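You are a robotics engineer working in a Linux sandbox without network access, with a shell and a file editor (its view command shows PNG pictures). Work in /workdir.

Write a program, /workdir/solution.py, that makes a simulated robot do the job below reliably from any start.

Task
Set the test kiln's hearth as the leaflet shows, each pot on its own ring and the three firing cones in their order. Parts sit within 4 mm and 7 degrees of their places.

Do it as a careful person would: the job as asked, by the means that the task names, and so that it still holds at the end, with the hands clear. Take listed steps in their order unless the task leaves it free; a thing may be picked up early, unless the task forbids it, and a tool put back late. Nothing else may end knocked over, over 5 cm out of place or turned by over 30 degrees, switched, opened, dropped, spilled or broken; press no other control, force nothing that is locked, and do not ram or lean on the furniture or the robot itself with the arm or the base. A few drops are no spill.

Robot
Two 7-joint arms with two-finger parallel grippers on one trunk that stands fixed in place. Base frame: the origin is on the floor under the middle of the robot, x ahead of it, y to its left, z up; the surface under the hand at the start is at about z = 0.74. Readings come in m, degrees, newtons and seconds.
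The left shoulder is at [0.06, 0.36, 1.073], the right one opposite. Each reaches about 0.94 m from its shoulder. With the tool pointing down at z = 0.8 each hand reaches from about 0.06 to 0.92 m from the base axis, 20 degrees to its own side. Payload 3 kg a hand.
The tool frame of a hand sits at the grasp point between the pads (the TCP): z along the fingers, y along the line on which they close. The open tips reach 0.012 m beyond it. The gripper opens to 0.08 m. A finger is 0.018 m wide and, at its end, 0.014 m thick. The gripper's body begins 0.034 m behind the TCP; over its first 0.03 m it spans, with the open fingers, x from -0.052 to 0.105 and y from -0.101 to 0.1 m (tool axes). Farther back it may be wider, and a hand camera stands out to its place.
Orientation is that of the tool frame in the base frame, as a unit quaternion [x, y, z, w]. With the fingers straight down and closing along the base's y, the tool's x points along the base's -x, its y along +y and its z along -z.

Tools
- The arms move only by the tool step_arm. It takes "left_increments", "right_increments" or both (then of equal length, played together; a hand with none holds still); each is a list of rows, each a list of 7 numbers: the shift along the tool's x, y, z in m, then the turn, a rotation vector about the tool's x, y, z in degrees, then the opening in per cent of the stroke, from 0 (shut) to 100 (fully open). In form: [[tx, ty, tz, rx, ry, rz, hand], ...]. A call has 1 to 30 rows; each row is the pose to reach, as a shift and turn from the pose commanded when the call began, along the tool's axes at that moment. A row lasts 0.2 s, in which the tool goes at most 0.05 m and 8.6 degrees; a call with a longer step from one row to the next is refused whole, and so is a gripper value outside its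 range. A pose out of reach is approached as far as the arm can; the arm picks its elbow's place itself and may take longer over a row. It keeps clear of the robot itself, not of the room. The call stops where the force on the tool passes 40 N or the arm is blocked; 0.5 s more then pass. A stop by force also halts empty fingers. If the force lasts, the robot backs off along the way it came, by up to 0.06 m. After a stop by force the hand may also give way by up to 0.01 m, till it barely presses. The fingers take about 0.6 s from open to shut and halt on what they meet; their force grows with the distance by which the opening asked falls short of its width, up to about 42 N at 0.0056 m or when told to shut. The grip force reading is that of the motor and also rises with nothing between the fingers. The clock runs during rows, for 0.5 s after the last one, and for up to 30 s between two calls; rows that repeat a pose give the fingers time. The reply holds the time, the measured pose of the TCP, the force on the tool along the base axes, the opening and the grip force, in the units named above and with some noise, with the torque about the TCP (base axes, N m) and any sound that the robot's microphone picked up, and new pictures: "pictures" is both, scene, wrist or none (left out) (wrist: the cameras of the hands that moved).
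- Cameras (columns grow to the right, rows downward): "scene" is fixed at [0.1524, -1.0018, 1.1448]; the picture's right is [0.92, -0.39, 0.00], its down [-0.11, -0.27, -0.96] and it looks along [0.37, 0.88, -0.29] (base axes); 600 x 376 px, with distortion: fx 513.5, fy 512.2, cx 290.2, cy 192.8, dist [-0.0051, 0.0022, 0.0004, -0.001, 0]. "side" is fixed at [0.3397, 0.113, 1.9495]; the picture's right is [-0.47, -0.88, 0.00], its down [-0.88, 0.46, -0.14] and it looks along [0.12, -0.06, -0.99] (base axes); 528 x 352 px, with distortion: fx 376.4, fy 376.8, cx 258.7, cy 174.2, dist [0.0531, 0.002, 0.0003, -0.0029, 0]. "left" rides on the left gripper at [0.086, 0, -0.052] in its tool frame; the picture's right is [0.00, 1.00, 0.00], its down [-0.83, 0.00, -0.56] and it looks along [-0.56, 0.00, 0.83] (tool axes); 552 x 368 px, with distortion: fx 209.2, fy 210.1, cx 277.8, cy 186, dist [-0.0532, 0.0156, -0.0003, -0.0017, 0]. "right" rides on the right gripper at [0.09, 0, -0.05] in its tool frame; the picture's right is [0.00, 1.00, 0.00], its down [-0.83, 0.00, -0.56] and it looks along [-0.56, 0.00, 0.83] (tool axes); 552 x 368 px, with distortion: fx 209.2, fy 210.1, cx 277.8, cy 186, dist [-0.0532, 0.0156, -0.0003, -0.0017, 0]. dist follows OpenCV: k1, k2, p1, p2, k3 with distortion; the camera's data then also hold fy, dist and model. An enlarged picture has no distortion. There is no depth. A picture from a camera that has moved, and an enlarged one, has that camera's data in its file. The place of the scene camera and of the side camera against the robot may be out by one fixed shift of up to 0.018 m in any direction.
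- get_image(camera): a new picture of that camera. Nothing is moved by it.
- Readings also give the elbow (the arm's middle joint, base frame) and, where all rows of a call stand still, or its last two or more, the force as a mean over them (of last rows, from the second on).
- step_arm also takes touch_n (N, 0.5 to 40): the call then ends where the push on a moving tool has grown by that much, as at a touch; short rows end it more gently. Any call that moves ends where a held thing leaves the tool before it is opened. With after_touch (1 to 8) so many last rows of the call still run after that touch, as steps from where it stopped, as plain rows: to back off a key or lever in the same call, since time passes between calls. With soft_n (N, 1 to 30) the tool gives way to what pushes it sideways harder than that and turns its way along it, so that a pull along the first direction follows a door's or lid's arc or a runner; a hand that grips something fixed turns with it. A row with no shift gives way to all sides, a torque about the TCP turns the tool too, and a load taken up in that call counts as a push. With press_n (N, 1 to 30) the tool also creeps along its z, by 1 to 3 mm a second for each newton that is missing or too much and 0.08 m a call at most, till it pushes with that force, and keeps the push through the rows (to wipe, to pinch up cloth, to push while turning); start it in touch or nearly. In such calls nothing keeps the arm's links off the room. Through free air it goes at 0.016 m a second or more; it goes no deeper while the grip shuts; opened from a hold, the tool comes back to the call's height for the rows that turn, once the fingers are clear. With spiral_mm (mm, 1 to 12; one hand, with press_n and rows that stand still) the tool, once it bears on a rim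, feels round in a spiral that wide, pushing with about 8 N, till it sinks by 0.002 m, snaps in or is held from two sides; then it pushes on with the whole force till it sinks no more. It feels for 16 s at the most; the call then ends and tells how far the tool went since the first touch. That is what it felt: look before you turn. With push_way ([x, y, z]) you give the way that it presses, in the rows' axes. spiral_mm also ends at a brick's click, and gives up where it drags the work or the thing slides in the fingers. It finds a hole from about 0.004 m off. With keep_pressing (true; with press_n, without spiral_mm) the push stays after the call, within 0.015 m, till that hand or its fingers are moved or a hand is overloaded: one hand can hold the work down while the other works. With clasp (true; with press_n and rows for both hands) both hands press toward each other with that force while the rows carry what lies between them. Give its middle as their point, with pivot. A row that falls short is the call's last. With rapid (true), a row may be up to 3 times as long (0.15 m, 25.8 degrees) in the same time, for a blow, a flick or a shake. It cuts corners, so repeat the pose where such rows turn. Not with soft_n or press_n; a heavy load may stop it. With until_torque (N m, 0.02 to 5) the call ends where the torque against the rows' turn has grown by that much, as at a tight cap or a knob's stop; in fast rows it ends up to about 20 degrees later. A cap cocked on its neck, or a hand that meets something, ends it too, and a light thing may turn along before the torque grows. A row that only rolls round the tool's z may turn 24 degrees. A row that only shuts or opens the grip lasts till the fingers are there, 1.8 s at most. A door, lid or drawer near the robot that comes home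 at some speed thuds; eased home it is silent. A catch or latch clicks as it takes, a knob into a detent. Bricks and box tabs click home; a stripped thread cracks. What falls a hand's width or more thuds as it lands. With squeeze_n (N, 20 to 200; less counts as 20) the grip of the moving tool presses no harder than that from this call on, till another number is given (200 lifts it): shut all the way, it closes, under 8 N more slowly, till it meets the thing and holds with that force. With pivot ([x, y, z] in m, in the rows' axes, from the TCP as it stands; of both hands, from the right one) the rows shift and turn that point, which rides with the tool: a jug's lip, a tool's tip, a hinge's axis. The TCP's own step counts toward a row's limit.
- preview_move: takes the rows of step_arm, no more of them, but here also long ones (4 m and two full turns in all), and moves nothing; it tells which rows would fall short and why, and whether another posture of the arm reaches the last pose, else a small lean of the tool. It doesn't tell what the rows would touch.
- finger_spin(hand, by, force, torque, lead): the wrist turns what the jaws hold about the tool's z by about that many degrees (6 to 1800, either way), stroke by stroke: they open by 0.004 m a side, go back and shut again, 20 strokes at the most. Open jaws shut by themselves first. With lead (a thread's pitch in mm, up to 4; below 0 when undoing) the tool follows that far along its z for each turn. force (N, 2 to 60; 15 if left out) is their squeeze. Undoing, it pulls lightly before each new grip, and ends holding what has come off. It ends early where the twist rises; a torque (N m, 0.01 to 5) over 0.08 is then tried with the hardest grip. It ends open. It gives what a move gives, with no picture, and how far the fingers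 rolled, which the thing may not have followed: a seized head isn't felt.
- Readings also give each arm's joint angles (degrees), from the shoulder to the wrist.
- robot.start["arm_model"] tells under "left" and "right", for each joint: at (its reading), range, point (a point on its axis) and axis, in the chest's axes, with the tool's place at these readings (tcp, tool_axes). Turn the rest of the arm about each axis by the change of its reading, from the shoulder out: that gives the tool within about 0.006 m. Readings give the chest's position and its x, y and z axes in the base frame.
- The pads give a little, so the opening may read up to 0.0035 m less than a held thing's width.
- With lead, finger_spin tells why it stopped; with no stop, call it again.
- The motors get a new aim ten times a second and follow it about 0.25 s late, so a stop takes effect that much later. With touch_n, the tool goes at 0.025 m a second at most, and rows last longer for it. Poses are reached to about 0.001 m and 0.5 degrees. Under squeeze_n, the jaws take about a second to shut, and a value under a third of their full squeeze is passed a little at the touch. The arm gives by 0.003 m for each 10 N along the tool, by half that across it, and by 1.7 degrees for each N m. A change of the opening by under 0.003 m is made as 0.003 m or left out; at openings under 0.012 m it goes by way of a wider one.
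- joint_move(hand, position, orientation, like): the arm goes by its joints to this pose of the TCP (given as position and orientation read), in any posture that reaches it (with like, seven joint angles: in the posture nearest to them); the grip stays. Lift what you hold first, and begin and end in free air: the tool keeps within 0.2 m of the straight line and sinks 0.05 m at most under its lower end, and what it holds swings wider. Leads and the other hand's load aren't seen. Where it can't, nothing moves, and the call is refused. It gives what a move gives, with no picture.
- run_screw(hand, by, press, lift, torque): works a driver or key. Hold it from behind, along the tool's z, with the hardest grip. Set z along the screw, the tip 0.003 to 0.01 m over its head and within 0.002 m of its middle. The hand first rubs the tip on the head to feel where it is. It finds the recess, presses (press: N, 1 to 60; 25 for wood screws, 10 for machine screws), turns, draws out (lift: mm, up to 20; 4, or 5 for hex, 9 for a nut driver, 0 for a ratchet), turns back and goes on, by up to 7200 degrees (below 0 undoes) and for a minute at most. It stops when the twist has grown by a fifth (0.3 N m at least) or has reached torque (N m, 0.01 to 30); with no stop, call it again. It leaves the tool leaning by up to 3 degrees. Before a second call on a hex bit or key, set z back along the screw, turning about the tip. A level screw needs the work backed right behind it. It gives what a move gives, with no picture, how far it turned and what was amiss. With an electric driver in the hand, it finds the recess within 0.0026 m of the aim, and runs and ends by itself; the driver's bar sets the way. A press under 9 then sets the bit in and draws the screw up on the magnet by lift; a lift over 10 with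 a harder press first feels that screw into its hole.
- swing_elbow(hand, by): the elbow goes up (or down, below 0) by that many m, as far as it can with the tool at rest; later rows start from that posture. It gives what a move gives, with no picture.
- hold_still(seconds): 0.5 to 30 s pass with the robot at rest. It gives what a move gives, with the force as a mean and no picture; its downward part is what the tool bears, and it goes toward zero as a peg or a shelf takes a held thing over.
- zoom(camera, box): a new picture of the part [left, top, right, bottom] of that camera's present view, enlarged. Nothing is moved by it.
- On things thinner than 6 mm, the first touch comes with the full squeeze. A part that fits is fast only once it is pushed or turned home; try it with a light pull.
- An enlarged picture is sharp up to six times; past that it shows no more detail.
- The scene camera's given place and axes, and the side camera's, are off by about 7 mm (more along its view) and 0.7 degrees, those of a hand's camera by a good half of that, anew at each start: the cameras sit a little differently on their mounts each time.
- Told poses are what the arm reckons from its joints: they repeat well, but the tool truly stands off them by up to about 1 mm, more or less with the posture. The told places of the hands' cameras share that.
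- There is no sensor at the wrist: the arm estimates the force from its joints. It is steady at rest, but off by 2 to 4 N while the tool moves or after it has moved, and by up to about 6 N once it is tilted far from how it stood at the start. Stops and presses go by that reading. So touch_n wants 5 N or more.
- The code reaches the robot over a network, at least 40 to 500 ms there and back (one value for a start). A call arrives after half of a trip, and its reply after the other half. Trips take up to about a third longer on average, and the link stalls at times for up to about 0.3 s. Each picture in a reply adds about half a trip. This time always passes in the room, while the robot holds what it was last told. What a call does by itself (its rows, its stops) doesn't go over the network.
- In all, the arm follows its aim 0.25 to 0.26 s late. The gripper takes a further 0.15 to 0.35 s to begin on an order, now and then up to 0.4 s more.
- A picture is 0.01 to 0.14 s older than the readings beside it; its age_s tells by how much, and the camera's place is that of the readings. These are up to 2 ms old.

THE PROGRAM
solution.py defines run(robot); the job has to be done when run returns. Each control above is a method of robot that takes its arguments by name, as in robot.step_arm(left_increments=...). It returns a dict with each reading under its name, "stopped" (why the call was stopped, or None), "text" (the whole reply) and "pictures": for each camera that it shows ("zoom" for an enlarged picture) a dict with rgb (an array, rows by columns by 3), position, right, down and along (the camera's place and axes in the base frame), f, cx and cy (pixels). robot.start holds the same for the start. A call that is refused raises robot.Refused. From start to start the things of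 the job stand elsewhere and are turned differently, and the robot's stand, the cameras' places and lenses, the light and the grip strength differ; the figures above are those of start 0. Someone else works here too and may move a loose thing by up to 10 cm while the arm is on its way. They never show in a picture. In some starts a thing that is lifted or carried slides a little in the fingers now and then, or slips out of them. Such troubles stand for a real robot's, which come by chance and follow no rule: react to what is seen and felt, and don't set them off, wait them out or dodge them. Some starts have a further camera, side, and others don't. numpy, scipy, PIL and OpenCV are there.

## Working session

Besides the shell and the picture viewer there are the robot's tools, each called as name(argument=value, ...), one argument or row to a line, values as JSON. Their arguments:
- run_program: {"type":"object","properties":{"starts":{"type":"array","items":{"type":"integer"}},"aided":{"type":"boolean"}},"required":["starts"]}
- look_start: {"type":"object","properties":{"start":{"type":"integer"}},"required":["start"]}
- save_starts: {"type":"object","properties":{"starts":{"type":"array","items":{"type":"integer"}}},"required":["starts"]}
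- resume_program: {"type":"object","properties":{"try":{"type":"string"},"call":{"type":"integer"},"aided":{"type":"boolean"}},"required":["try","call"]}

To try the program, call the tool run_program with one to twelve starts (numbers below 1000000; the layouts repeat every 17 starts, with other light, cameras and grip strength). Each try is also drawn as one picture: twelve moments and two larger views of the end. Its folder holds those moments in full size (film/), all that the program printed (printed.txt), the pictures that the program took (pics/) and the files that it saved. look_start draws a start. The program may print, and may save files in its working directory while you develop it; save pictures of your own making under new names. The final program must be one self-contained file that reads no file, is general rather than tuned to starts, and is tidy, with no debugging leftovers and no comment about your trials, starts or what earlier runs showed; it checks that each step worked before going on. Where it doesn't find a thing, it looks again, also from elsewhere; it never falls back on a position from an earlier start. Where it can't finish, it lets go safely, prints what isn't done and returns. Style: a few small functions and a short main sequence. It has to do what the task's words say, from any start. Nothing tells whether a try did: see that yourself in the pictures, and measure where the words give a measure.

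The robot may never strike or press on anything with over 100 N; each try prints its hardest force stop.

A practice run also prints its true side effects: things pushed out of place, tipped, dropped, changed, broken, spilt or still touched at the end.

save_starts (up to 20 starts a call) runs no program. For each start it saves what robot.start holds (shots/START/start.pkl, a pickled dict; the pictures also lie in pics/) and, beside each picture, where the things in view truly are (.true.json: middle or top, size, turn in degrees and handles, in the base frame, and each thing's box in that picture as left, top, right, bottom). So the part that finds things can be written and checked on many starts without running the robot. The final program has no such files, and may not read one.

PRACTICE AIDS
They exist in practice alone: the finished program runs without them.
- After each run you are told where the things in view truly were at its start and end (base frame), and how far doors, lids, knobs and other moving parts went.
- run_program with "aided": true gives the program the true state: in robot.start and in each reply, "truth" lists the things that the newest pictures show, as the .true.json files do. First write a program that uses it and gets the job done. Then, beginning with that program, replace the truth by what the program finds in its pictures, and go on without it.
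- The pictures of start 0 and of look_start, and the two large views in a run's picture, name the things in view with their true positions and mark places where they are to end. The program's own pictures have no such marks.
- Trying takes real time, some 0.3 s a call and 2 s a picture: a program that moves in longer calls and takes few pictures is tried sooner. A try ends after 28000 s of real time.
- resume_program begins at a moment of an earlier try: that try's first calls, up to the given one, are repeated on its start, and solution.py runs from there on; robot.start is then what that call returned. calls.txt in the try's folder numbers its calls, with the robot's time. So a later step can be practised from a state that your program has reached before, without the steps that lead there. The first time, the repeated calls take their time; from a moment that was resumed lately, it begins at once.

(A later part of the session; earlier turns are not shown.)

```bash
cd /workdir; cat src/b_vision.py
```

```text
# ---------------------------------------------------------------- seeing

@dataclass
class Lens:
    """What is learnt about a hand's camera, for all its pictures."""
    mount: np.ndarray = field(default_factory=lambda: np.zeros(9))         # its shift and turn, and its arm's offset
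    bench: np.ndarray = None                                               # the tone in which it shows the bench


class View:
    """A hand camera's picture."""

    def __init__(self, picture, lens, hand_parts):
        self.picture, self.lens, self.mount, self.hand_parts = picture, lens, lens.mount, hand_parts
        u, _, v = np.linalg.svd(np.array([picture['right'], picture['down'], picture['along']], float).T)
        self.told_axes = u @ v
        self.rgb = cv2.GaussianBlur(picture['rgb'].astype(np.float32), (0, 0), 0.7)
        self.likeness = {}

    @property
    def eye(self):
        return self.picture['position'] + self.told_axes @ self.mount[:3] + self.mount[6:]

    def project(self, points):
        local = (points - self.eye) @ (self.told_axes @ spin(self.mount[3:6]))
        x, y = (np.clip(local[..., k] / np.maximum(local[..., 2], 1e-3), -4, 4) for k in (0, 1))
        k1, k2, p1, p2, _ = self.picture.get('dist', [0] * 5)
        r = np.minimum(x * x + y * y, 3)
        gain = 1 + k1 * r + k2 * r * r
        x, y = x * gain + 2 * p1 * x * y + p2 * (r + 2 * x * x), y * gain + p1 * (r + 2 * y * y) + 2 * p2 * x * y
        f = self.picture['f']
        return np.stack([self.picture['cx'] + f * x, self.picture['cy'] + self.picture.get('fy', f) * y], -1)

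    def scale(self, point):
        """Pixels per metre at that point."""
        return self.picture['f'] / max((point - self.eye) @ self.told_axes[:, 2], 0.02)

    def clear(self, things=()):
        """1 where neither the hand nor one of these things is in the way."""
        mask = np.ones(self.rgb.shape[:2], np.float32)
        for solid in self.hand_parts + [thing.world(pair) for thing in things for pair in frusta(thing.shape)]:
            cv2.fillConvexPoly(mask, cv2.convexHull(self.project(solid).round().astype(np.int32)), 0)
        return cv2.erode(mask, np.ones((3, 3)))

    def like(self, colour):
        """How likely each pixel is to have that colour."""
        if not self.likeness:
            r, g, b = np.log(self.rgb + 12).transpose(2, 0, 1)
            tone = np.dstack([r - g, g - b, (r + g + b) / 3])
            if self.lens.bench is None:
                blueness = -tone[..., 0] - tone[..., 1]
                self.lens.bench = np.median(tone[np.abs(blueness - np.percentile(blueness, 92)) < 0.05], 0)
            tone -= self.lens.bench
            odds = {name: np.exp(-0.5 * (((tone - mean) / spread) ** 2).sum(2)) for name, (mean, spread) in COLOURS.items()}
            total = sum(odds.values()) + 1e-3
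            for name, value in odds.items():
                value = value + sum(weight * odds[other] for other, weight in ALSO_LOOKS.get(name, {}).items())
                self.likeness[name] = (value / total).astype(np.float32)
            line = cv2.morphologyEx(g, cv2.MORPH_BLACKHAT, np.ones((7, 7)))
            self.likeness['line'] = np.clip(line / 0.15, 0, 1)
        return self.likeness[colour]

    def coloured(self, thing, colour, known):
        """The share of that colour in the picture where the thing should be; nan if it is mostly out of sight."""
        hiding = [other for other in known if hides(other, thing, self)]
        shown = self.clear(hiding) - self.clear(hiding + [thing])
        whole = cv2.contourArea(cv2.convexHull(self.project(thing.world(thing.shape.loops.reshape(-1, 3))).astype(np.float32)))
        return (self.like(colour) * shown).sum() / shown.sum() if shown.sum() > 0.4 * whole + 30 else np.nan


def frusta(shape):
    return [np.r_[low, high] for low, high in zip(shape.loops, shape.loops[1:])]


def sample(image, pixels):
    return cv2.remap(image, pixels.astype(np.float32), None, cv2.INTER_LINEAR)


def plan_view(views, masks, colour, grid, z):
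    """The views laid over each other on the plane at height z: the colour's summed likeness and the number of views."""
    points = np.dstack([grid, np.full(grid.shape[:2], z)])
    total = sum(sample(np.dstack([view.like(colour) * mask, mask]), view.project(points)) for view, mask in zip(views, masks))
    return total[..., 0], total[..., 1]


def stencils(thing, z, yaw, cell):
    """Patterns (colour, sign, cells) that the thing leaves in the plan view at its own height z."""
    shape = thing.shape
    half = int((shape.radius + 0.012) / cell)

    def drawn(loops, width):
        cells = np.zeros((2 * half + 1,) * 2, np.float32)
        for loop in loops:
            corners = [(16 * (half + (loop @ turn('z', yaw)[:2, :2].T)[:, ::-1] / cell)).round().astype(np.int32)]
            cv2.polylines(cells, corners, True, 1, width, shift=4) if width else cv2.fillPoly(cells, corners, 1, shift=4)
        return cells
    inside = drawn([shape.section(z)], 0)
    around = cv2.dilate(inside, cv2.getStructuringElement(cv2.MORPH_ELLIPSE, (int(0.016 / cell) | 1,) * 2)) - inside
    if shape in (HOLDER, RACK):
        holes = drawn([MM * rim for rim in shape.rims[:3]], 0)
        return [(thing.colour, 1, inside - holes), (thing.colour, -0.5, around), (thing.colour, -0.5, holes)]
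    patterns = [(thing.colour, 1, inside), (thing.colour, -0.7, around)]
    if shape.lines:
        patterns += [('line', 2, drawn([MM * line for line in shape.lines], 2)), ('line', -2, inside)]
    return patterns


def search(thing, views, centre, span, known=(), cell=0.003):
    """The places within span of centre where the thing would best explain the views' colours, with their scores."""
    shape = thing.shape
    margin = int((shape.radius + 0.012) / cell)
    xs, ys = (centre[k] + cell * np.arange(-n, n + 1) for k, n in enumerate((np.array(span) / cell).astype(int) + margin))
    grid = np.stack(np.meshgrid(xs, ys, indexing='ij'), -1)
    masks = [view.clear(known) for view in views]
    levels = [shape.height] if shape.period >= 180 else shape.height * np.array([0.08, 0.3, 0.5, 0.72, 0.94])
    colours = [thing.colour] + ['line'] * bool(shape.lines)
    plans = {(colour, z): plan_view(views, masks, colour, grid, centre[2] + z) for colour in colours for z in levels}
    yaws = {360: range(-45, 46, 3), 180: range(-90, 90, 6), 120: range(0, 120, 30), 90: range(0, 90, 15)}.get(shape.period, [0])
    places = grid[margin:-margin, margin:-margin]
    places = np.dstack([places, np.full(places.shape[:2], centre[2])])
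    scores = np.zeros((len(yaws), *places.shape[:2]))
    for (k, yaw), z in itertools.product(enumerate(yaws), levels):
        for colour, sign, cells in stencils(thing, z, yaw, cell):
            likeness, seen = (cv2.matchTemplate(layer, cells / cells.sum(), cv2.TM_CCORR) for layer in plans[colour, z])
            scores[k] += sign * likeness / (seen + 0.15) / len(levels)
    for other in known:
        scores[:, gaps(places + 0.003 * UP, other) < 0.006] = -1
    found = []
    while len(found) < 5 and scores.max() > (0.45 * found[0][0] if found else 0.03):
        k, i, j = np.unravel_index(scores.argmax(), scores.shape)
        found.append((scores[k, i, j], thing.moved(Pose(places[i, j], turn('z', yaws[k])))))
        scores[:, np.linalg.norm(places - places[i, j], axis=2) < 0.016] = -1
    return found


def find(thing, views, centre, span, known=()):
    """Sets the thing to the place near centre where colours and edges show it. Returns whether there is one."""
    best = 0
    for score, guess in search(thing, views, centre, span, known):
        share = fit(guess, views, (5, 5, 0, 0, 0, 10 * bool(thing.shape.period)), known)
        if share > 0.5 and share + 0.7 * score > best:
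            best = share + 0.7 * score
            thing.set(guess)
    return best


def gaps(points, thing):
    """How far each point is from the thing and from the space under it."""
    local = (points - thing.at) @ thing.axes
    corner = np.abs(thing.shape.loops[..., :2]).max((0, 1))
    if thing.shape.period >= 180:
        aside = np.linalg.norm(np.maximum(np.abs(local[..., :2]) - corner, 0), axis=-1)
    else:
        aside = np.maximum(np.linalg.norm(local[..., :2], axis=-1) - thing.shape.radius, 0)
    return np.hypot(aside, np.maximum(local[..., 2] - thing.shape.height, 0))


def outline(thing, view):
    """Points of the thing (in its own frame) that lie on its silhouette, with the picture's normals there."""
    solids = frusta(thing.shape)
    step = min(view.scale(thing.at) * 0.002 * (1 + 20 * thing.shape.radius), 25)
    hulls, points, normals, owners = [], [], [], []
    for k, solid in enumerate(solids):
        pixels = view.project(thing.world(solid)).astype(np.float32)
        order = cv2.convexHull(pixels, returnPoints=False)[:, 0]
        order = np.r_[order, order[0]]
        hulls.append(pixels[order])
        sides = np.diff(hulls[-1], axis=0)
        run = np.r_[0, np.cumsum(np.linalg.norm(sides, axis=1))]
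        stops = np.arange(step / 2, run[-1], step)
        side = sides[np.searchsorted(run, stops) - 1]
        points.append(np.stack([np.interp(stops, run, solid[order, axis]) for axis in range(3)], 1))
        normals.append(np.c_[side[:, 1], -side[:, 0]] / np.linalg.norm(side, axis=1)[:, None])
        owners += [k] * len(stops)
    points, normals = np.concatenate(points), np.concatenate(normals)
    pixels = view.project(thing.world(points)) + 0.5 * normals
    shown = [all(k == owner or cv2.pointPolygonTest(hull, tuple(pixel), False) < 0 for k, hull in enumerate(hulls))
             for pixel, owner in zip(pixels, owners)]
    return points[shown], normals[shown]


def features(thing, view):
    """Silhouette, rims and painted lines: points in the thing's frame, normals in the picture, and which are lines."""
    shape = thing.shape
    found = [] if shape.period >= 180 else [(*outline(thing, view), False)]
    for loops, painted in ((shape.rims, False), (shape.lines, True)):
        for loop in loops:
            points = np.c_[MM * loop, np.full(len(loop), shape.height)]
            pixels = view.project(thing.world(points))
            along = np.roll(pixels, -1, 0) - np.roll(pixels, 1, 0)
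            found.append((points, np.c_[along[:, 1], -along[:, 0]] / (np.linalg.norm(along, axis=1)[:, None] + 1e-9), painted))
    return (np.concatenate([f[0] for f in found]), np.concatenate([f[1] for f in found]),
            np.concatenate([np.full(len(f[0]), f[2]) for f in found]))


class Trace:
    """How strongly the picture shows an edge or a line at each offset across each of a thing's features."""

    def __init__(self, thing, view, mask, reach):
        points, normals, painted = features(thing, view)
        pixels = view.project(thing.world(points))
        seen = sample(mask, pixels[None])[0] > 0.99
        self.view, self.points, self.normals, self.pixels = view, points[seen], normals[seen], pixels[seen]
        self.scale = view.scale(thing.world(points.mean(0)))
        self.offsets = np.arange(-1, 1.001, 1 / 40) * (reach + 4 / self.scale)
        self.strength = np.zeros((seen.sum(), len(self.offsets)))
        if seen.any():
            colours = sample(view.rgb, self.pixels[:, None] + self.scale * self.offsets[:, None] * self.normals[:, None])
            pitch = self.offsets[1] - self.offsets[0]
            blur = max(0.8 / self.scale, reach / 12)
            slope = gaussian_filter1d(colours, blur / pitch, axis=1, order=1) * blur / pitch
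            grey = slope.mean(2, keepdims=True)
            edge = np.linalg.norm(grey + 2.5 * (slope - grey), axis=2)
            blur = max(blur, 0.0007) / pitch
            line = gaussian_filter1d(colours[..., 1], blur, axis=1) - gaussian_filter1d(colours[..., 1], 2.5 * blur, axis=1)
            contrast = np.where(painted[seen, None], np.maximum(-line, 0), edge) / (colours.mean((1, 2))[:, None] + 30)
            self.strength = contrast / (contrast + 0.05)

    def shifts(self, thing):
        """How far each feature has moved across itself, in metres, if the thing is there."""
        return ((self.view.project(thing.world(self.points)) - self.pixels) * self.normals).sum(1) / self.scale

    def score(self, shifts):
        index = np.rint((shifts - self.offsets[0]) / (self.offsets[1] - self.offsets[0])).astype(int)
        return self.strength[np.arange(len(self.points)), np.clip(index, 0, len(self.offsets) - 1)].sum(-1)

    def peaks(self):
        """The offset of the strongest near edge of each feature, and its strength."""
        rows = np.arange(len(self.points))
        crest = (self.strength > np.roll(self.strength, 1, 1)) & (self.strength >= np.roll(self.strength, -1, 1))
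        merit = (self.strength * crest * np.exp(-2 * (self.offsets / self.offsets[-1]) ** 2))[:, 1:-1]
        k = merit.argmax(1) + 1
        before, top, after = (self.strength[rows, k + j] for j in (-1, 0, 1))
        between = np.clip(0.5 * (before - after) / np.minimum(before - 2 * top + after, -1e-9), -1, 1)
        return self.offsets[k] + between * (self.offsets[1] - self.offsets[0]), top * crest[rows, k]


def nudged(thing, twist, frame):
    """The thing after a small shift and turn in that frame."""
    return thing.moved(frame @ Pose(twist[:3], spin(twist[3:])) @ frame.inverse() @ thing)


def fit(thing, views, play, known=(), frame=None):
    """Lays the thing's edges on those in the views. play bounds the shift (mm) and turn (degrees) about the
    frame's axes. Returns the share of its features that were found."""
    frame = frame or Pose(thing.at)
    play = np.r_[MM * np.array(play[:3], float), np.radians(play[3:])]
    masks = [view.clear([other for other in known if hides(other, thing, view)]) for view in views]
    draws = np.random.default_rng(0).uniform(-1, 1, (3000, 6))
    state, share = np.zeros(6), 0
    for width in (1, 0.3, 0.1, 0, 0, 0):
        here = nudged(thing, state * play, frame)
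        reach = max(1.2 * width * (play[:3].max() + play[3:].max() * thing.shape.radius), 0.001)
        traces = [trace for trace in (Trace(here, view, mask, reach) for view, mask in zip(views, masks)) if len(trace.points)]
        if sum(len(trace.points) for trace in traces) < 12:
            return 0
        slopes = [np.array([trace.shifts(nudged(thing, (state + 0.01 * unit) * play, frame)) for unit in np.eye(6)]) / 0.01
                  for trace in traces]
        if width:
            tries = width * draws
            scores = sum(trace.score(tries @ slope) for trace, slope in zip(traces, slopes))
            state = state + tries[np.argmax(scores * (1 - 0.03 * ((state + tries) ** 2 * (play > 0)).sum(1)))]
            continue
        offsets, strength = (np.concatenate(part) for part in zip(*(trace.peaks() for trace in traces)))
        noise = np.concatenate([np.full(len(trace.points), 0.0002 + 0.3 / trace.scale) for trace in traces])
        slope, step = np.concatenate(slopes, 1).T / noise[:, None], np.zeros(6)
        for _ in range(5):
            misfit = offsets / noise - slope @ step
            weights = strength / (1 + misfit ** 2)
            step = np.linalg.solve(slope.T * weights @ slope + 4 * np.eye(6), slope.T * weights @ (offsets / noise) - 4 * state)
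        state, share = state + step, np.mean((np.abs(misfit) < 2) & (strength > 0.25))
    thing.set(nudged(thing, state * play, frame))
    return share


def hides(other, thing, view):
    """Whether the other thing may stand between the camera and the thing."""
    nearer = np.linalg.norm((other.at - view.eye)[:2]) < np.linalg.norm((thing.at - view.eye)[:2]) + 0.02
    return other.at[2] > thing.at[2] + thing.shape.height - 0.015 or (
        nearer and other.at[2] + other.shape.height > thing.at[2] + 0.02)
```

```bash
cd /workdir; cat src/c_arm.py src/d_plan.py
```

```text
# ---------------------------------------------------------------- moving

DOWN = np.diag([-1.0, 1.0, -1.0])
SIDES = {'left': 1, 'right': -1}
WIDE_OPEN = 0.08


class Trouble(Exception):
    """A step did not work."""


def pointing(at, yaw=0, lean=0):
    """A tool pose with the fingers down, turned by yaw and leaning toward that yaw."""
    return Pose(np.array(at, float), turn('z', yaw) @ turn('y', -lean) @ DOWN)


def block(xs, ys, zs):
    return MM * np.array(list(itertools.product(xs, ys, zs)), float)


def hand_outline(opening):
    """Convex solids in the tool frame that cover what a hand's camera sees of its own hand."""
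    half = opening / 2 / MM
    solids = [block((-30, 30), (-104, 104), (-44, -34))]
    for s in (1, -1):
        solids.append(block((-10, 10), (s * (half - 1), s * (half + 16)), (-7, 13)))
        solids.append(np.r_[block((-11, 11), (s * (half + 3), s * (half + 18)), [-6]),
                            block((-13, 13), (s * half, s * (half + 29)), (-36, -22))])
    return solids


class Arm:
    def __init__(self, robot, side):
        self.robot, self.side, self.sign = robot, side, SIDES[side]
        self.reading = robot.start
        self.shoulder = np.array(robot.start['chest position']) + robot.start['arm_model'][side]['point'][0]
        self.grip = WIDE_OPEN
        self.lens = Lens()
        camera, back = robot.start['pictures'][side], self.pose.inverse()
        self.camera = dict(camera, position=back.world(np.array(camera['position'])),
                           **{key: back.axes @ camera[key] for key in ('right', 'down', 'along')})

    @property
    def pose(self):
        return Pose(self.reading[self.side + '_position'] + self.lens.mount[6:],
                    Rotation.from_quat(self.reading[self.side + '_orientation']).as_matrix())

    @property
    def opening(self):
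        return self.reading[self.side + '_opening']

    def bearing(self, at):
        return np.degrees(np.arctan2(*(at - self.shoulder)[1::-1]))

    def wrist(self, pose):
        """Where the wrist joint is when the arm reaches out to this pose."""
        along = pose.axes[:, 2]
        flange = pose.at - 0.207 * along
        outward = flange - self.shoulder - (flange - self.shoulder) @ along * along
        return flange - 0.088 * outward / np.linalg.norm(outward)

    def stretch(self, pose):
        """The distance from shoulder to wrist; the straight arm measures 0.719 m."""
        return np.linalg.norm(self.wrist(pose) - self.shoulder)

    def unwound(self, pose):
        """The pose as (x, y, z, tilt about x, tilt about y, yaw), the yaw counted within the wrist's range."""
        axis = np.cross(pose.axes[:, 2], UP)
        tilt = axis * np.arctan2(np.linalg.norm(axis), -pose.axes[2, 2]) / (np.linalg.norm(axis) + 1e-12)
        ahead = spin(-tilt) @ -pose.axes[:, 0]
        middle = self.bearing(pose.at) - 45 * self.sign
        return np.r_[pose.at, np.degrees(tilt[:2]), middle + wrap(np.degrees(np.arctan2(ahead[1], ahead[0])) - middle)]

    def between(self, start, end, step):
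        """Poses from start to end, at most step (m) apart and turning the way that the wrist allows."""
        a, b = self.unwound(start), self.unwound(end)
        count = int(max(np.linalg.norm((b - a)[:3]) / step, (np.linalg.norm((b - a)[3:5]) + abs(b - a)[5]) / min(7, 300 * step)))
        return [Pose(x[:3], spin(np.r_[np.radians(x[3:5]), 0]) @ turn('z', x[5]) @ DOWN) for x in np.linspace(a, b, count + 2)[1:]]

    def rows(self, poses, grips):
        steps = [self.pose.inverse() @ pose for pose in poses]
        return {self.side + '_increments': [
            [*step.at.tolist(), *Rotation.from_matrix(step.axes).as_rotvec(degrees=True).tolist(), min(float(grip) / 0.0008, 100)]
            for step, grip in zip(steps, grips)]}

    def follow(self, poses, grips, **options):
        """Runs through the poses, one a row. Returns why it stopped early, or None."""
        for first in range(0, len(poses), 24):
            self.grip = grips[first:first + 24][-1]
            self.reading = self.robot.step_arm(**self.rows(poses[first:first + 24], grips[first:]), **options)
            if self.reading['stopped']:
                return self.reading['stopped']
        return None

    def move(self, *stops, grip=None, step=0.04, **options):
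        """Goes in straight lines through the stops."""
        path = [self.pose]
        for stop in stops:
            path += self.between(path[-1], stop, step)
        return self.follow(path[1:] + path[-1:], [self.grip if grip is None else grip] * len(path), **options)

    def straighten(self):
        """Brings the elbow back into the upright plane through the hand, which stays where it is."""
        joints, bearing = self.reading[self.side + '_joint angles'], self.bearing(self.pose.at)
        if max(abs(joints[2]), abs(joints[4])) > 12:
            like = [-self.sign * bearing, -27, 0, 145, 0, 62, self.sign * (self.unwound(self.pose)[5] - bearing)]
            self.reading = self.robot.joint_move(hand=self.side, position=self.reading[self.side + '_position'],
                                                 orientation=self.reading[self.side + '_orientation'], like=like)

    def set_grip(self, opening, **options):
        return self.follow([self.pose] * 3, [opening] * 3, **options)

    def can_reach(self, *stops):
        path = [self.pose]
        for stop in stops:
            path += self.between(path[-1], stop, 0.04)[::-12][::-1]
        try:
            return 'short' not in self.robot.preview_move(**self.rows(path[1:], [self.grip] * len(path)))['text']
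        except self.robot.Refused:
            return True

    def look(self, at=None, radius=None):
        """A picture from this hand; enlarged, if given a place and the radius to be shown around it."""
        hand = [self.pose.world(solid) for solid in hand_outline(self.opening)]
        if at is None:
            return View(self.robot.get_image(camera=self.side)['pictures'][self.side], self.lens, hand)
        own, local = View(self.camera, self.lens, []), self.pose.inverse().world(at)
        size = np.array(self.camera['rgb'].shape[1::-1])
        half = size / 2 * np.clip(2 * radius * own.scale(local) / size[1], 1 / 6, 1)
        middle = np.clip(own.project(local), half, size - half)
        box = [int(edge) for edge in np.r_[middle - half, middle + half]]
        return View(self.robot.zoom(camera=self.side, box=box)['pictures']['zoom'], self.lens, hand)


# ---------------------------------------------------------------- keeping clear

CELL, CORNER, CELLS = 0.0025, np.array([0.05, -1.0]), (560, 800)
MARGINS = {0.003: np.inf, 0.006: 4, 0.010: 2, 0.016: 1}           # the cost of coming that close to something


def shell(xs, ys, zs):
    points = block(xs, ys, zs)
    return points[((points == points.min(0)) | (points == points.max(0))).any(1)]


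BALL = np.array([(*(np.cos(rise) * way), np.sin(rise)) for rise in np.radians([-80, -60, -40, -20, 0]) for way in compass(14)])
PALM = np.r_[shell((-26, -13, 0, 13, 26), range(-90, 91, 9), (-34, -48, -62, -78, -95)),
             block((-24, -12, 0, 12, 24), (-101, 101), (-40, -52, -66, -80)),
             shell((-53, -40), (-16, -5, 5, 16), (-42, -55, -70)),
             block(range(36, 80, 9), (-6, 6), [-50]),
             shell(range(76, 117, 10), (-19, -6, 6, 19), range(-78, -35, 14)),
             [(*(0.058 * way), z) for way in compass(28) for z in np.arange(-0.26, -0.115, 0.02)]]


def finger_points(opening):
    half = opening / 2 / MM
    return np.concatenate([block((-9, -3, 3, 9), s * (half + np.array(ys)), [z]) for s in (1, -1) for z, ys in (
        (12, (0, 7, 14)), (4, (0, 15)), (-4, (0, 16)), (-12, (6, 21)), (-20, (10, 19, 27)), (-28, (10, 27)))])


def arm_points(arm, pose):
    """Points on the palm, the wrist and the underside of the forearm."""
    wrist = arm.wrist(pose)
    line = (arm.shoulder - wrist) / arm.stretch(pose)
    along = min((arm.stretch(pose) ** 2 + 0.393 ** 2 - 0.327 ** 2) / (2 * arm.stretch(pose)), 0.393)
    upward = (UP - line[2] * line) / np.linalg.norm(line[:2])
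    forearm = np.linspace(wrist, wrist + along * line + np.sqrt(0.393 ** 2 - along ** 2) * upward, 14)[:9]
    return np.r_[pose.world(PALM), (forearm[:, None] + 0.065 * BALL).reshape(-1, 3)]


def disc(radius, cell=CELL):
    return cv2.getStructuringElement(cv2.MORPH_ELLIPSE, (2 * round(radius / cell) + 1,) * 2)


class Relief:
    """The heights of the room and of the things in it, widened by each of the margins."""

    def __init__(self, room, things):
        heights = np.zeros(CELLS, np.float32)
        for solid in sorted((thing.world(pair) for thing in things for pair in frusta(thing.shape)), key=lambda s: s[:, 2].max()):
            corners = (16 * (solid[:, :2] - CORNER)[:, ::-1] / CELL).round().astype(np.int32)
            cv2.fillConvexPoly(heights, cv2.convexHull(corners), solid[:, 2].max(), shift=4)
        self.widened = {margin: cv2.dilate(np.maximum(heights, room), disc(margin - CELL / 2)) for margin in MARGINS}

    def depth(self, points, margin):
        """How far the deepest of the points lies under the relief."""
        i, j = np.clip(np.rint((points[:, :2] - CORNER) / CELL), 0, np.array(CELLS) - 1).astype(int).T
        return (self.widened[margin][i, j] - points[:, 2]).max()

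    def cost(self, arm, pose, opening):
        """How awkward the pose is for the arm; infinite if it is out of reach or touches something."""
        stretch, wound = arm.stretch(pose), arm.unwound(pose)
        twist = abs(wound[5] - arm.bearing(pose.at) + 45 * arm.sign) + 0.6 * min(np.linalg.norm(wound[3:5]), 45)
        if stretch > 0.712 or twist > 150:
            return np.inf
        body, fingers = arm_points(arm, pose), pose.world(finger_points(opening))
        cost = 100 * max(stretch - 0.68, 0) + 2 * max(stretch - 0.5, 0) + 0.03 * max(twist - 110, 0) + 0.002 * twist
        for points, headroom in ((body, 1), (fingers, 0)):
            cost += next((price for margin, price in MARGINS.items() if self.depth(points, margin) > -headroom * margin - 0.001), 0)
        return cost


# ---------------------------------------------------------------- choosing grasps

@dataclass
class Grip:
    tips: float            # height of the finger tips on the part
    width: float           # of the part there
    spare: float           # how much wider the fingers open to take it
    yaws: tuple = (0,)     # of the hand against the part
    force: float = 200
    engages: float = 0     # over this last stretch it slides onto a pin or into a hole
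    centre: tuple = (0, 0)         # between the fingers
    cost: float = 0


ANY_SIDE = tuple(range(0, 90, 15))
GRIPS = {
    TALL_PROP: [Grip(0.066, 0.030, 0.022, engages=0.012)],
    SHORT_PROP: [Grip(0.038, 0.030, 0.022, engages=0.011), Grip(0.046, 0.030, 0.012, engages=0.011, cost=3)],
    BOTTLE: [Grip(0.062, 0.018, 0.022, ANY_SIDE), Grip(0.066, 0.018, 0.014, ANY_SIDE, cost=3)],
    CUP: [Grip(0.028, 0.048, 0.018), Grip(0.034, 0.048, 0.010, cost=3)],
    JAR: [Grip(0.012, 0.047, 0.018), Grip(0.019, 0.047, 0.010, cost=3)],
    LID: [Grip(0.0145, 0.013, 0.022, engages=0.007)],
    HOLDER: [Grip(0.005, 0.0315, 0.018, (90,)), Grip(0.009, 0.078, 0.002, cost=9),
             *(Grip(0.009, 0.0315, 0.010, (90,), centre=(0, y), cost=2 + 100 * abs(y)) for y in (0, 0.022, -0.022))],
    CONE: [Grip(tips, width, 0.012, (90, 270), 20, 0.013, (width / 6, 0), cost) for tips, width, cost in (
        (0.027, 0.0084, 0), (0.039, 0.0072, 3))],
}


@dataclass
class Plan:
    cost: float
    arm: Arm
    grip: Grip
    pick: Pose             # the tool in the part's frame when it is taken
    place: Pose            # the tool in the goal's frame when it is let go


def holding(grip, yaw, lean):
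    """The tool in the part's frame, with the middle of the pads on the part's axis."""
    tool = pointing((*grip.centre, grip.tips + 0.0085 * (np.cos(np.radians(lean)) + abs(np.sin(np.radians(lean))))), yaw, lean)
    return tool + -0.0035 * tool.axes[:, 2]


def plans(arms, relief, thing, goal):
    """The ways to take the thing and set it on the goal, best first."""
    found = []
    alike = [turned('z', angle) for angle in range(0, 360, thing.shape.period or 15)]
    for grip, lean, arm in itertools.product(GRIPS[thing.shape], (0, 8, -12, 16, 24, -24, 32, -36, 40), arms):
        awkward = grip.cost + 0.08 * abs(lean) + 0.5 * (lean < 0)
        if sum(plan.cost < awkward for plan in found) > 3:
            continue
        for yaw in grip.yaws:
            holds = [same @ holding(grip, yaw, lean) for same in alike]
            picks = [relief.cost(arm, thing @ hold, grip.width + grip.spare) for hold in holds]
            if min(picks) < np.inf:
                places = [relief.cost(arm, goal @ hold, grip.width + min(grip.spare, 0.012)) for hold in holds]
                if min(places) < np.inf:
                    found.append(Plan(awkward + min(picks) + min(places), arm, grip, holds[np.argmin(picks)], holds[np.argmin(places)]))
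    return sorted(found, key=lambda plan: plan.cost)


@dataclass
class ShelfPlan:
    cost: float
    arm: Arm
    slant: float           # of the fingers, away from the robot
    hold: Pose             # the tool in the shelf's frame
    lane: np.ndarray = None        # points that the hand and the shelf sweep over


def hinged(y, degrees):
    """A turn about the line along x that runs through this y."""
    return Pose(np.array([0, y, 0])) @ turned('x', degrees) @ Pose(np.array([0, -y, 0]))


def shelf_holding(side, slant, offset):
    """The tool in a shelf's frame: level, with the finger tips 22 mm in from the edge at that side."""
    axes = turn('x', -90 * side) @ turn('y', -slant) @ DOWN
    return Pose(np.array([offset, side * 0.078, 0.004]) - 0.012 * axes[:, 2], axes)


def levering(shelf, plan):
    """Tool poses and openings that bring one finger under the shelf's edge and lever it up on its stand."""
    side, steeper, path = plan.arm.sign, 0.16 * plan.slant, []
    for lifted, slope, opening, back in ((0, 42, 0.08, 0.045), (0, 42, 0.08, 0), (5, 38, 0.066, 0), (10, 33, 0.047, 0),
                                         (15, 28, 0.03, 0), (21, 22, 0.016, 0)):
        early = 1 - lifted / 21
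        tool = plan.hold + (0, -side * (0.007 - MM * steeper * early), opening / 2 - 0.004) + -back * plan.hold.axes[:, 2]
        path.append((shelf @ hinged(-0.05 * side, side * lifted) @ hinged(0.1 * side, side * (slope + steeper * early - lifted)) @ tool, opening))
    return path


def landing(goal, side):
    """The shelf resting on the far prop, its held edge still a little high so that the palm clears the hearth."""
    return goal @ hinged(-0.078 * side, 3.5 * side)


def leaving(goal, plan):
    """Tool poses and openings that let the shelf down and draw the fingers off it."""
    side = plan.arm.sign
    tilted = goal @ hinged(0.1 * side, 12 * side) @ plan.hold + 0.008 * UP
    return [(pose, 0.038) for pose in (landing(goal, side) @ plan.hold, tilted, tilted + -0.035 * tilted.axes[:, 2])]


def shelf_plans(arm, room, things, shelf, goal):
    """The ways to take the shelf by its outer edge and lay it on the goal, best first."""
    relief, found = Relief(np.where(room > BENCH + 0.01, room, 0), things), []
    for slant, offset in itertools.product((0, 10, 18, 26, 34, 42), (-0.008, 0.004, 0.016)):
        plan = ShelfPlan(0.1 * slant + 50 * abs(offset - 0.004), arm, slant, shelf_holding(arm.sign, slant, offset))
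        paths = levering(shelf, plan), leaving(goal, plan)
        plan.cost += sum(max(relief.cost(arm, pose, opening) for pose, opening in path) for path in paths)
        if plan.cost < np.inf:
            swept = [np.r_[arm_points(arm, pose), pose.world(finger_points(opening))] for pose, opening in sum(paths, [])]
            plan.lane = np.concatenate(swept + [shelf.world(block(range(-87, 88, 6), range(-110, 111, 10), [-25]))])
            found.append(plan)
    return sorted(found, key=lambda plan: plan.cost)
```

```bash
cd /workdir; cat src/e_survey.py src/f_work.py src/z_main.py
```

```text
# ---------------------------------------------------------------- getting to know the bench

def within_reach(arm, pose):
    while arm.stretch(pose) > 0.68:
        pose = pose + 0.01 * (arm.shoulder - pose.at) * (1, 1, 0)
    return pose


def viewpoint(arm, target, distance, swing=0, lean=0):
    """A pose in reach from which the hand's camera faces the target."""
    pose = pointing(target, arm.bearing(target) + swing * arm.sign, lean)
    return within_reach(arm, pose + -pose.axes @ (arm.camera['position'] + distance * arm.camera['along']))


def parking(arm):
    return pointing((0.45, 0.42 * arm.sign, 1.08))


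def pictures_from(arm, poses, *zoom):
    views = []
    for pose in poses:
        if arm.move(pose):
            raise Trouble(f'the {arm.side} arm was stopped while looking round')
        views.append(arm.look(*zoom))
    return views


def first_look(arms, hearth):
    """Each hand in turn pictures its side of the bench and then the hearth from all round."""
    wide, close = [], []
    for arm in arms:
        arm.move(arm.pose + max(1.08 - arm.pose.at[2], 0) * UP, parking(arm))
    for arm in arms:
        wide += pictures_from(arm, [pointing((x, y * arm.sign, 1.08), 0, lean) for x, y, lean in (
            (0.50, 0.42, -10), (0.68, 0.40, -15), (0.52, 0.10, -10), (0.66, 0.10, -15))])
        guesses = search(hearth, wide[-4:], (0.68, 0, BENCH), (0.25, 0.25), cell=0.004)
        if not guesses:
            raise Trouble('the hearth was not found')
        hearth.set(guesses[0][1])
        middle = hearth.spot((0, 0))
        close += pictures_from(arm, [viewpoint(arm, middle, *how) for how in (
            (0.28, 90, 0), (0.26, 40, -20), (0.33, 0, 15), (0.26, -60, -10), (0.28, -130, 0))], middle, 0.11)
        arm.move(arm.pose + 0.08 * UP, parking(arm))
        arm.straighten()
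    calibrate(arms, wide + close, hearth)
    return wide


def calibrate(arms, views, hearth):
    """Finds how each camera sits on its hand, and the hearth's place, from the rings in all views."""
    sightings = []
    for view in views:
        seen = hearth.moved(hearth)
        if fit(seen, [view], (20, 20, 14, 0, 0, 3)) > 0.4 and fit(seen, [view], (2, 2, 2, 1, 1, 1)) > 0.6:
            trace = Trace(seen, view, view.clear(), 0.001)
            offsets, strength = trace.peaks()
            sightings.append((trace, offsets, np.sqrt(strength)))
    if any(sum(trace.view.lens is arm.lens for trace, _, _ in sightings) < 4 for arm in arms):
        raise Trouble("the hearth's rings were not seen well enough to calibrate the cameras")

    def misfit(x):
        for k, arm in enumerate(arms):
            arm.lens.mount[:] = x[4 + 9 * k:13 + 9 * k]
        hearth.set(Pose(x[:3], spin(x[3] * UP)))
        priors = np.r_[(x[2] - BENCH) / 0.0001, x[4:] / np.tile(np.repeat([0.006, 0.007, 0.0007], 3), len(arms))]
        return np.concatenate([weight * (trace.shifts(hearth) - offsets) / 0.0013 for trace, offsets, weight in sightings] + [priors])
    x = least_squares(misfit, np.r_[hearth.at, np.radians(hearth.yaw), np.zeros(9 * len(arms))], x_scale=0.001).x
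    misfit(least_squares(misfit, x, x_scale=0.001, loss='soft_l1', f_scale=0.6).x)


def room_heights(views, things):
    """Tall wherever the bench's top is not seen (kiln, leaflet, wall), level in front of it; and its front edge."""
    grid = CORNER + CELL * np.dstack(np.indices(CELLS))
    free = plan_view(views, [view.clear() for view in views], 'bench', grid, BENCH)[0] > 0.6
    free = cv2.morphologyEx(free.astype(np.uint8), cv2.MORPH_OPEN, disc(0.005))
    front = np.argmax(free.sum(1) * CELL > 0.6)
    covered = Relief(0, things).widened[max(MARGINS)] > 0
    tall = cv2.morphologyEx(((free == 0) & ~covered).astype(np.uint8), cv2.MORPH_OPEN, disc(0.03))
    tall[:front + 14] = tall[front + 14]
    return np.where(tall, BENCH + 0.34, BENCH).astype(np.float32), grid[front, 0, 0]


def cone_in(rack, colour, views):
    """The cone of that colour, in the rack's hole where most of that colour stands."""
    def seen(hole):
        points = np.array([[rack.spot(hole, z) for z in (0.025, 0.035, 0.045)]])
        return sum(sample(view.like(colour), view.project(points)).sum() for view in views)
    return Thing(rack.spot(max(RACK_HOLES, key=seen), CONE_FOOT), rack.axes, colour + ' cone', CONE, colour)


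# ---------------------------------------------------------------- the work

class Lost(Trouble):
    """A part is not where it was thought to be."""

    def __init__(self, thing, how):
        super().__init__(f'the {thing.name} {how}')
        self.thing = thing


@dataclass
class Step:
    thing: Thing
    goal: Pose


def standing(thing):
    """How far a standing thing may be off where it is expected: shifts in mm, then turns in degrees."""
    return (1.5, 1.5, 0, 0, 0, 3) if thing.shape is CONE else (5, 5, 0, 0, 0, 10 * bool(thing.shape.period))


class Bench:
    """The two arms and what is known of the things on the bench."""

    def __init__(self, robot):
        self.arms = [Arm(robot, side) for side in SIDES]
        self.hearth = part('hearth', HEARTH, 'brick')
        self.things, self.steps = [self.hearth], []
        self.room, self.front = BENCH, 0

    def others(self, *left_out):
        return [thing for thing in self.things if thing not in left_out]

    def relief(self, *left_out):
        return Relief(self.room, self.others(*left_out))

    def named(self, name):
        return [thing for thing in self.things if thing.name == name]

    def socket(self, pose):
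        """The thing into whose hole this pose goes and that hole, or None."""
        return next(((thing, hole) for thing in self.things for hole in thing.shape.holes
                     if np.linalg.norm((thing.spot(hole) - pose.at)[:2]) < 0.007
                     and 0.002 < pose.at[2] - thing.at[2] < thing.shape.height), None)

    # -- looking

    def survey(self):
        views = first_look(self.arms, self.hearth)
        wanted = [part('three-ring shelf', MIDDLE_SHELF, 'white'), part('top shelf', TOP_SHELF, 'white')]
        wanted += [part(colour + ' cup', CUP, colour) for colour in ('yellow', 'red', 'white')]
        wanted += [part(colour + ' bottle', BOTTLE, colour) for colour in ('green', 'blue', 'black')]
        wanted += [part('short prop', SHORT_PROP, 'brown') for _ in PINS] + [part('jar', JAR, 'brown')]
        wanted += [part('tall prop', TALL_PROP, 'tan') for _ in PINS] + [part('lid', LID, 'brown')]
        wanted += [part('rack', RACK, 'tan'), part('cone holder', HOLDER, 'brick')]
        for thing in wanted:
            level = STAND.height * (thing.shape.period == 360)
            if not find(thing, views, self.hearth.at + level * UP, (0.27, 0.68), self.things):
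                raise Trouble(f'the {thing.name} was not found')
            self.things.append(thing)
        self.things += [Thing(shelf.at - STAND.height * UP, shelf.axes, 'stand', STAND) for shelf in wanted[:2]]
        self.things += [cone_in(*self.named('rack'), colour, views) for colour in ('pink', 'yellow', 'green')]
        self.room, self.front = room_heights(views, self.things)

    def sight(self, arm, thing, play, frame=None):
        """Measures the thing in an enlarged picture. Returns whether it was there."""
        view = arm.look(thing.middle, 0.6 * max(thing.shape.height, 2 * thing.shape.radius) + 0.012)
        seen, known = thing.moved(thing), self.others(thing)
        if fit(seen, [view], play, known, frame) < 0.62 or view.coloured(seen, 'bench', known) > 0.3:
            return False
        thing.set(seen)
        return True

    def centred(self, arm, pose):
        """The pose itself or, if it goes into a hole, the pose in that hole as it is seen now."""
        if not self.socket(pose):
            return pose
        thing, hole = self.socket(pose)
        if not self.sight(arm, thing, standing(thing)):
            raise Lost(thing, 'is not where it was')
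        return Pose(np.r_[thing.spot(hole)[:2], pose.at[2]], pose.axes)

    def review(self, arm):
        """Sees that the loose things in view still stand where they stood."""
        view = arm.look()
        for thing in self.others(self.hearth):
            if thing.at[2] < BENCH + 0.002 and thing.colour and view.coloured(thing, 'bench', self.others(thing)) > 0.5:
                raise Lost(thing, 'has been moved')

    def look_for(self, arm, thing):
        """Finds a thing anew, from several sides of where it was last."""
        views, level = [], BENCH + STAND.height * (thing.shape.period == 360)
        for swing, distance, span in ((0, 0.33, 0.15), (-70, 0.33, 0.15), (50, 0.4, 0.3)):
            self.travel(arm, viewpoint(arm, np.r_[thing.at[:2], level], distance, swing, -10), grip=WIDE_OPEN)
            views.append(arm.look())
            if len(views) > 1 and find(thing, views, np.r_[thing.at[:2], level], (span, span), self.others(thing)):
                return
        raise Trouble(f'the {thing.name} was not found again')

    # -- moving

    def park(self):
        for arm in sorted(self.arms, key=lambda arm: -arm.pose.axes[2, 2]):
            if np.linalg.norm(arm.pose.at - parking(arm).at) > 0.01:
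                self.travel(arm, parking(arm))
                arm.straighten()

    def travel(self, arm, end, load=None, grip=None):
        """Up, across and down, no higher than hand and load need to clear everything."""
        relief, start = self.relief(load), arm.pose
        carried = finger_points(max(arm.opening, grip or 0))
        if load:
            carried = np.r_[carried, start.inverse().world(surface(load))]
        level = max(pose.at[2] + relief.depth(np.r_[arm_points(arm, pose), pose.world(carried)], 0.010) + 0.015
                    for pose in [start] + arm.between(start, end, 0.012))
        level = min(level, 1.12)
        above = [pose + max(level - pose.at[2], 0) * UP for pose in (start, end)]
        if above[0].at[2] > start.at[2] + 0.002:
            self.go(arm, above[0], load=load, step=0.02)
        self.go(arm, above[1], end, load=load, grip=grip, step=0.03 if load else 0.045)

    def go(self, arm, *stops, load=None, **options):
        """A move that has to go through; the load's place follows the hand."""
        held = load and arm.pose.inverse() @ load
        stopped = arm.move(*stops, **options)
        if load:
            load.set(arm.pose @ held)
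            if arm.opening < 0.003 or 'left the tool' in (stopped or ''):
                raise Lost(load, 'slipped from the fingers')
        if stopped and 'touch_n' not in options:
            raise Trouble(f'the {arm.side} arm was stopped: {stopped}')
        return stopped

    # -- small parts

    def transfer(self, thing, goal):
        """Brings the thing to the goal and sees that it sits there."""
        for _ in range(6):
            self.park()
            plan = next((plan for plan in plans(self.arms, self.relief(thing), thing, goal)[:6] if plan.arm.can_reach(
                thing @ plan.pick + 0.1 * UP, thing @ plan.pick, goal @ plan.place + 0.04 * UP, goal @ plan.place)), None)
            if not plan:
                raise Trouble(f'no way was found to take the {thing.name} to its place')
            try:
                self.take(plan, thing)
                if self.put(plan, thing, goal):
                    return
            except Lost as loss:
                print(loss)
                self.look_for(plan.arm, loss.thing)
        raise Trouble(f'the {thing.name} would not sit in its place')

    def take(self, plan, thing):
        arm, grip = plan.arm, plan.grip
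        above = thing @ plan.pick + (thing.shape.height - grip.tips + 0.02) * UP
        self.travel(arm, above + max(BENCH + 0.16 - above.at[2], 0) * UP, grip=grip.width + grip.spare)
        self.review(arm)
        self.go(arm, above, step=0.025)
        thing.set(self.centred(arm, thing))
        if not self.sight(arm, thing, standing(thing)):
            raise Lost(thing, 'is not where it was')
        tool = thing @ plan.pick
        across, clear = tool.axes[:, 1], tool + (thing.shape.height - grip.tips + 0.004) * UP
        for shift in (0, 0.0015, -0.0015):
            self.go(arm, clear + shift * across, step=0.008)
            self.go(arm, tool + shift * across, step=0.005, touch_n=7)
            if arm.pose.at[2] < tool.at[2] + 0.003:
                break
        else:
            raise Lost(thing, 'was in the way of the fingers')
        arm.set_grip(0, squeeze_n=grip.force)
        if abs(arm.opening - grip.width) > 0.004:
            arm.set_grip(grip.width + grip.spare)
            raise Lost(thing, 'was missed by the fingers')
        thing.set(thing + (arm.pose.at - tool.at) @ across * across)

    def put(self, plan, thing, goal):
        """Sets the held thing down on the goal. Returns whether it sits there."""
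        arm, grip, turning = plan.arm, plan.grip, plan.place @ plan.pick.inverse()

        def tool(height):
            return goal @ turning @ thing.inverse() @ arm.pose + height * UP
        self.travel(arm, tool(grip.engages + 0.014), load=thing)
        goal = self.centred(arm, goal)
        for shift in [(0, 0)] + list(0.002 * compass(6)):
            self.sight(arm, thing, (6, 2, 8, 2, 8, 5 * bool(thing.shape.period)), arm.pose)
            self.go(arm, tool(grip.engages + 0.004) + np.r_[shift, 0], load=thing, step=0.005)
            self.go(arm, tool(0.0008) + np.r_[shift, 0], load=thing, step=0.0012, touch_n=6)
            if thing.at[2] < goal.at[2] + 0.004 or not grip.engages:
                break
            self.go(arm, tool(grip.engages + 0.008), load=thing, step=0.005)
        arm.set_grip(grip.width + min(grip.spare, 0.012))
        thing.set(goal @ turning)
        self.go(arm, arm.pose + (thing.shape.height - grip.tips + 0.02) * UP, step=0.008)
        if not self.sight(arm, thing, standing(thing)):
            raise Lost(thing, 'is not where it was put')
        return seated(thing, goal)

    def set_aside(self, thing, goal, later, lanes):
        """Moves a thing to a free spot, out of the lanes, from which it can be taken when the bench is as in later."""
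        now, then = self.relief(thing), Relief(self.room, later)
        spots = [Pose(np.array([x, y, BENCH]), thing.axes) for x in np.arange(self.front + thing.shape.radius + 0.02, 1, 0.02)
                 for y in self.hearth.at[1] + np.arange(-0.6, 0.61, 0.02)]
        spots.sort(key=lambda spot: np.linalg.norm(spot.at - thing.at))
        around = np.c_[np.r_[compass(8) / 2, compass(24)] * (thing.shape.radius + 0.012), np.full(32, 0.001)]
        free = (spot for spot in spots if max(now.depth(spot.world(around), 0.016), then.depth(spot.world(around), 0.016)) < 0
                and gaps(lanes, thing.moved(spot)).min() > 0.025)
        best = (np.inf, None)
        for spot in itertools.islice(free, 0, 200, 5):
            ways = plans(self.arms, now, thing, spot), plans(self.arms, then, thing.moved(spot), goal)
            if all(ways):
                best = min(best, (ways[0][0].cost + ways[1][0].cost + 10 * np.linalg.norm(spot.at - thing.at), spot), key=lambda b: b[0])
        if best[1]:
            self.transfer(thing, best[1])

    def make_room(self):
        """Looks ahead through the steps and sets aside what a shelf would hit or the stack would shut in."""
        loose = [step.thing for step in self.steps if step.thing.shape in GRIPS and step.thing.shape is not CONE]
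        futures, lanes = [], []
        for k, step in enumerate(self.steps):
            done = [earlier.thing for earlier in self.steps[:k]]
            stack = [earlier.thing.moved(earlier.goal) for earlier in self.steps[:k]]
            futures.append(self.others(step.thing, *done) + stack)
            if step.thing.shape not in GRIPS:
                fixed = [thing for thing in futures[-1] if thing not in loose]
                lanes += [(k, plan.lane) for plan in shelf_plans(self.arm_for(step.thing), self.room, fixed, step.thing, step.goal)[:1]]
        for k, step in enumerate(self.steps):
            if step.thing in loose:
                ahead = np.concatenate([lane for when, lane in lanes if when < k] + [np.zeros((1, 3))])
                ways = plans(self.arms, Relief(self.room, futures[k]), step.thing, step.goal)
                if gaps(ahead, step.thing).min() < 0.012 or not ways or ways[0].cost > 9:
                    self.set_aside(step.thing, step.goal, futures[k], ahead)

    # -- shelves

    def arm_for(self, shelf):
        return self.arms[int(shelf.at[1] < self.hearth.at[1])]

    def lay_shelf(self, shelf, goal):
        for _ in range(3):
            arm = self.arm_for(shelf)
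            self.park()
            try:
                self.travel(arm, viewpoint(arm, shelf.middle, 0.27, 0, -10), grip=WIDE_OPEN)
                self.review(arm)
                if not self.sight(arm, shelf, (6, 6, 0, 0, 0, 4)):
                    raise Lost(shelf, 'is not where it was')
                ways = shelf_plans(arm, self.room, self.others(shelf), shelf, goal)
                if not ways:
                    raise Trouble(f'no way was found to take the {shelf.name}')
                self.take_shelf(ways[0], shelf)
                self.put_shelf(ways[0], shelf, goal)
                return
            except Lost as loss:
                print(loss)
                self.look_for(arm, loss.thing)
        raise Trouble(f'the {shelf.name} could not be laid')

    def take_shelf(self, plan, shelf):
        arm = plan.arm
        path = levering(shelf, plan)
        self.travel(arm, path[0][0] + 0.06 * UP, grip=path[0][1])
        self.go(arm, path[0][0], step=0.02)
        for pose, opening in path[1:]:
            self.go(arm, pose, grip=opening, step=0.005)
        self.go(arm, arm.pose + -0.004 * UP, grip=0, squeeze_n=200)
        arm.set_grip(0)
        if abs(arm.opening - shelf.shape.height) > 0.003:
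            raise Lost(shelf, 'was missed by the fingers')
        outward = arm.sign * shelf.axes[:, 1]
        shelf.set(arm.pose @ plan.hold.inverse())
        self.go(arm, arm.pose + (0.035 * UP + 0.012 * outward), load=shelf, step=0.008)

    def put_shelf(self, plan, shelf, goal):
        arm, watcher = plan.arm, next(other for other in self.arms if other is not plan.arm)

        def tool(height):
            return landing(goal, arm.sign) @ shelf.inverse() @ arm.pose + height * UP
        self.travel(arm, tool(0.04), load=shelf)
        self.travel(watcher, viewpoint(watcher, shelf.middle, 0.27, 0, -10), grip=WIDE_OPEN)
        for shift in [(0, 0)] + list(0.002 * compass(4)):
            for play in ((12, 12, 8, 3, 3, 6), (4, 4, 3, 1, 1, 2)):
                if not self.sight(watcher, shelf, play, Pose(shelf.at)):
                    raise Trouble(f'the {shelf.name} was not seen in the hand')
                self.go(arm, tool(0.025) + np.r_[shift, 0], load=shelf, step=0.005)
            self.go(arm, tool(0.001) + np.r_[shift, 0], load=shelf, step=0.0015, touch_n=7)
            if shelf.at[2] < goal.at[2] + 0.01:
                break
            self.go(arm, tool(0.028), load=shelf, step=0.005)
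        plan.hold = shelf.inverse() @ arm.pose
        for opening in (0.013, 0.019, 0.025, 0.031):
            arm.set_grip(opening)
        for pose, opening in leaving(goal, plan):
            self.go(arm, pose, grip=opening, step=0.008)
        shelf.set(goal)
        if not (self.sight(watcher, shelf, (5, 5, 5, 2, 2, 3)) and seated(shelf, goal)):
            raise Trouble(f'the {shelf.name} does not lie on its props')


def surface(thing):
    """Points all over the thing, for clearance."""
    points = np.concatenate(frusta(thing.shape))
    return thing.world(np.r_[points, [(x, y, 0) for x in np.linspace(points[:, 0].min(), points[:, 0].max(), 12)
                                      for y in np.linspace(points[:, 1].min(), points[:, 1].max(), 14)]])


def seated(thing, goal):
    period = thing.shape.period
    return np.linalg.norm(thing.at - goal.at) < 0.0028 and (not period or abs(wrap(thing.yaw - goal.yaw, period)) < 4.5)


def leaflet(bench):
    """The parts in the leaflet's order, each with its place."""
    def on(level, xy):
        return Pose(bench.hearth.spot(xy, level), bench.hearth.axes)

    def props(name, level):
        return [Step(prop, on(level, pin)) for prop, pin in zip(sorted(bench.named(name), key=lambda prop: prop.at[1]), RIGHT_FIRST)]

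    def one(name, level, xy=(0, 0)):
        return [Step(*bench.named(name), on(level, xy))]
    first = HEARTH.height
    second = first + 0.088 + MIDDLE_SHELF.height
    third = second + 0.060 + TOP_SHELF.height
    steps = props('tall prop', first)
    steps += one('black bottle', first, BACK_RING) + one('green bottle', first, LEFT_RING) + one('blue bottle', first, RIGHT_RING)
    steps += one('three-ring shelf', second - MIDDLE_SHELF.height) + props('short prop', second)
    steps += one('red cup', second, BACK_RING) + one('white cup', second, LEFT_RING) + one('yellow cup', second, RIGHT_RING)
    steps += one('top shelf', third - TOP_SHELF.height) + one('cone holder', third, HOLDER_FRAME)
    steps += one('jar', third, JAR_RING) + one('lid', third + JAR.height - 0.007, JAR_RING)
    for colour, hole in zip(('pink', 'yellow', 'green'), CONE_HOLES):
        steps += one(colour + ' cone', third + CONE_FOOT, np.add(HOLDER_FRAME, hole))
    return steps


RIGHT_FIRST = [PINS[1], PINS[0], PINS[2]]


def run(robot):
    bench = Bench(robot)
    try:
        bench.survey()
        bench.steps = leaflet(bench)
        bench.make_room()
        while bench.steps:
            step = bench.steps[0]
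            (bench.transfer if step.thing.shape in GRIPS else bench.lay_shelf)(step.thing, step.goal)
            bench.steps.pop(0)
    except Trouble as trouble:
        print('Not finished:', trouble)
    bench.park()
```

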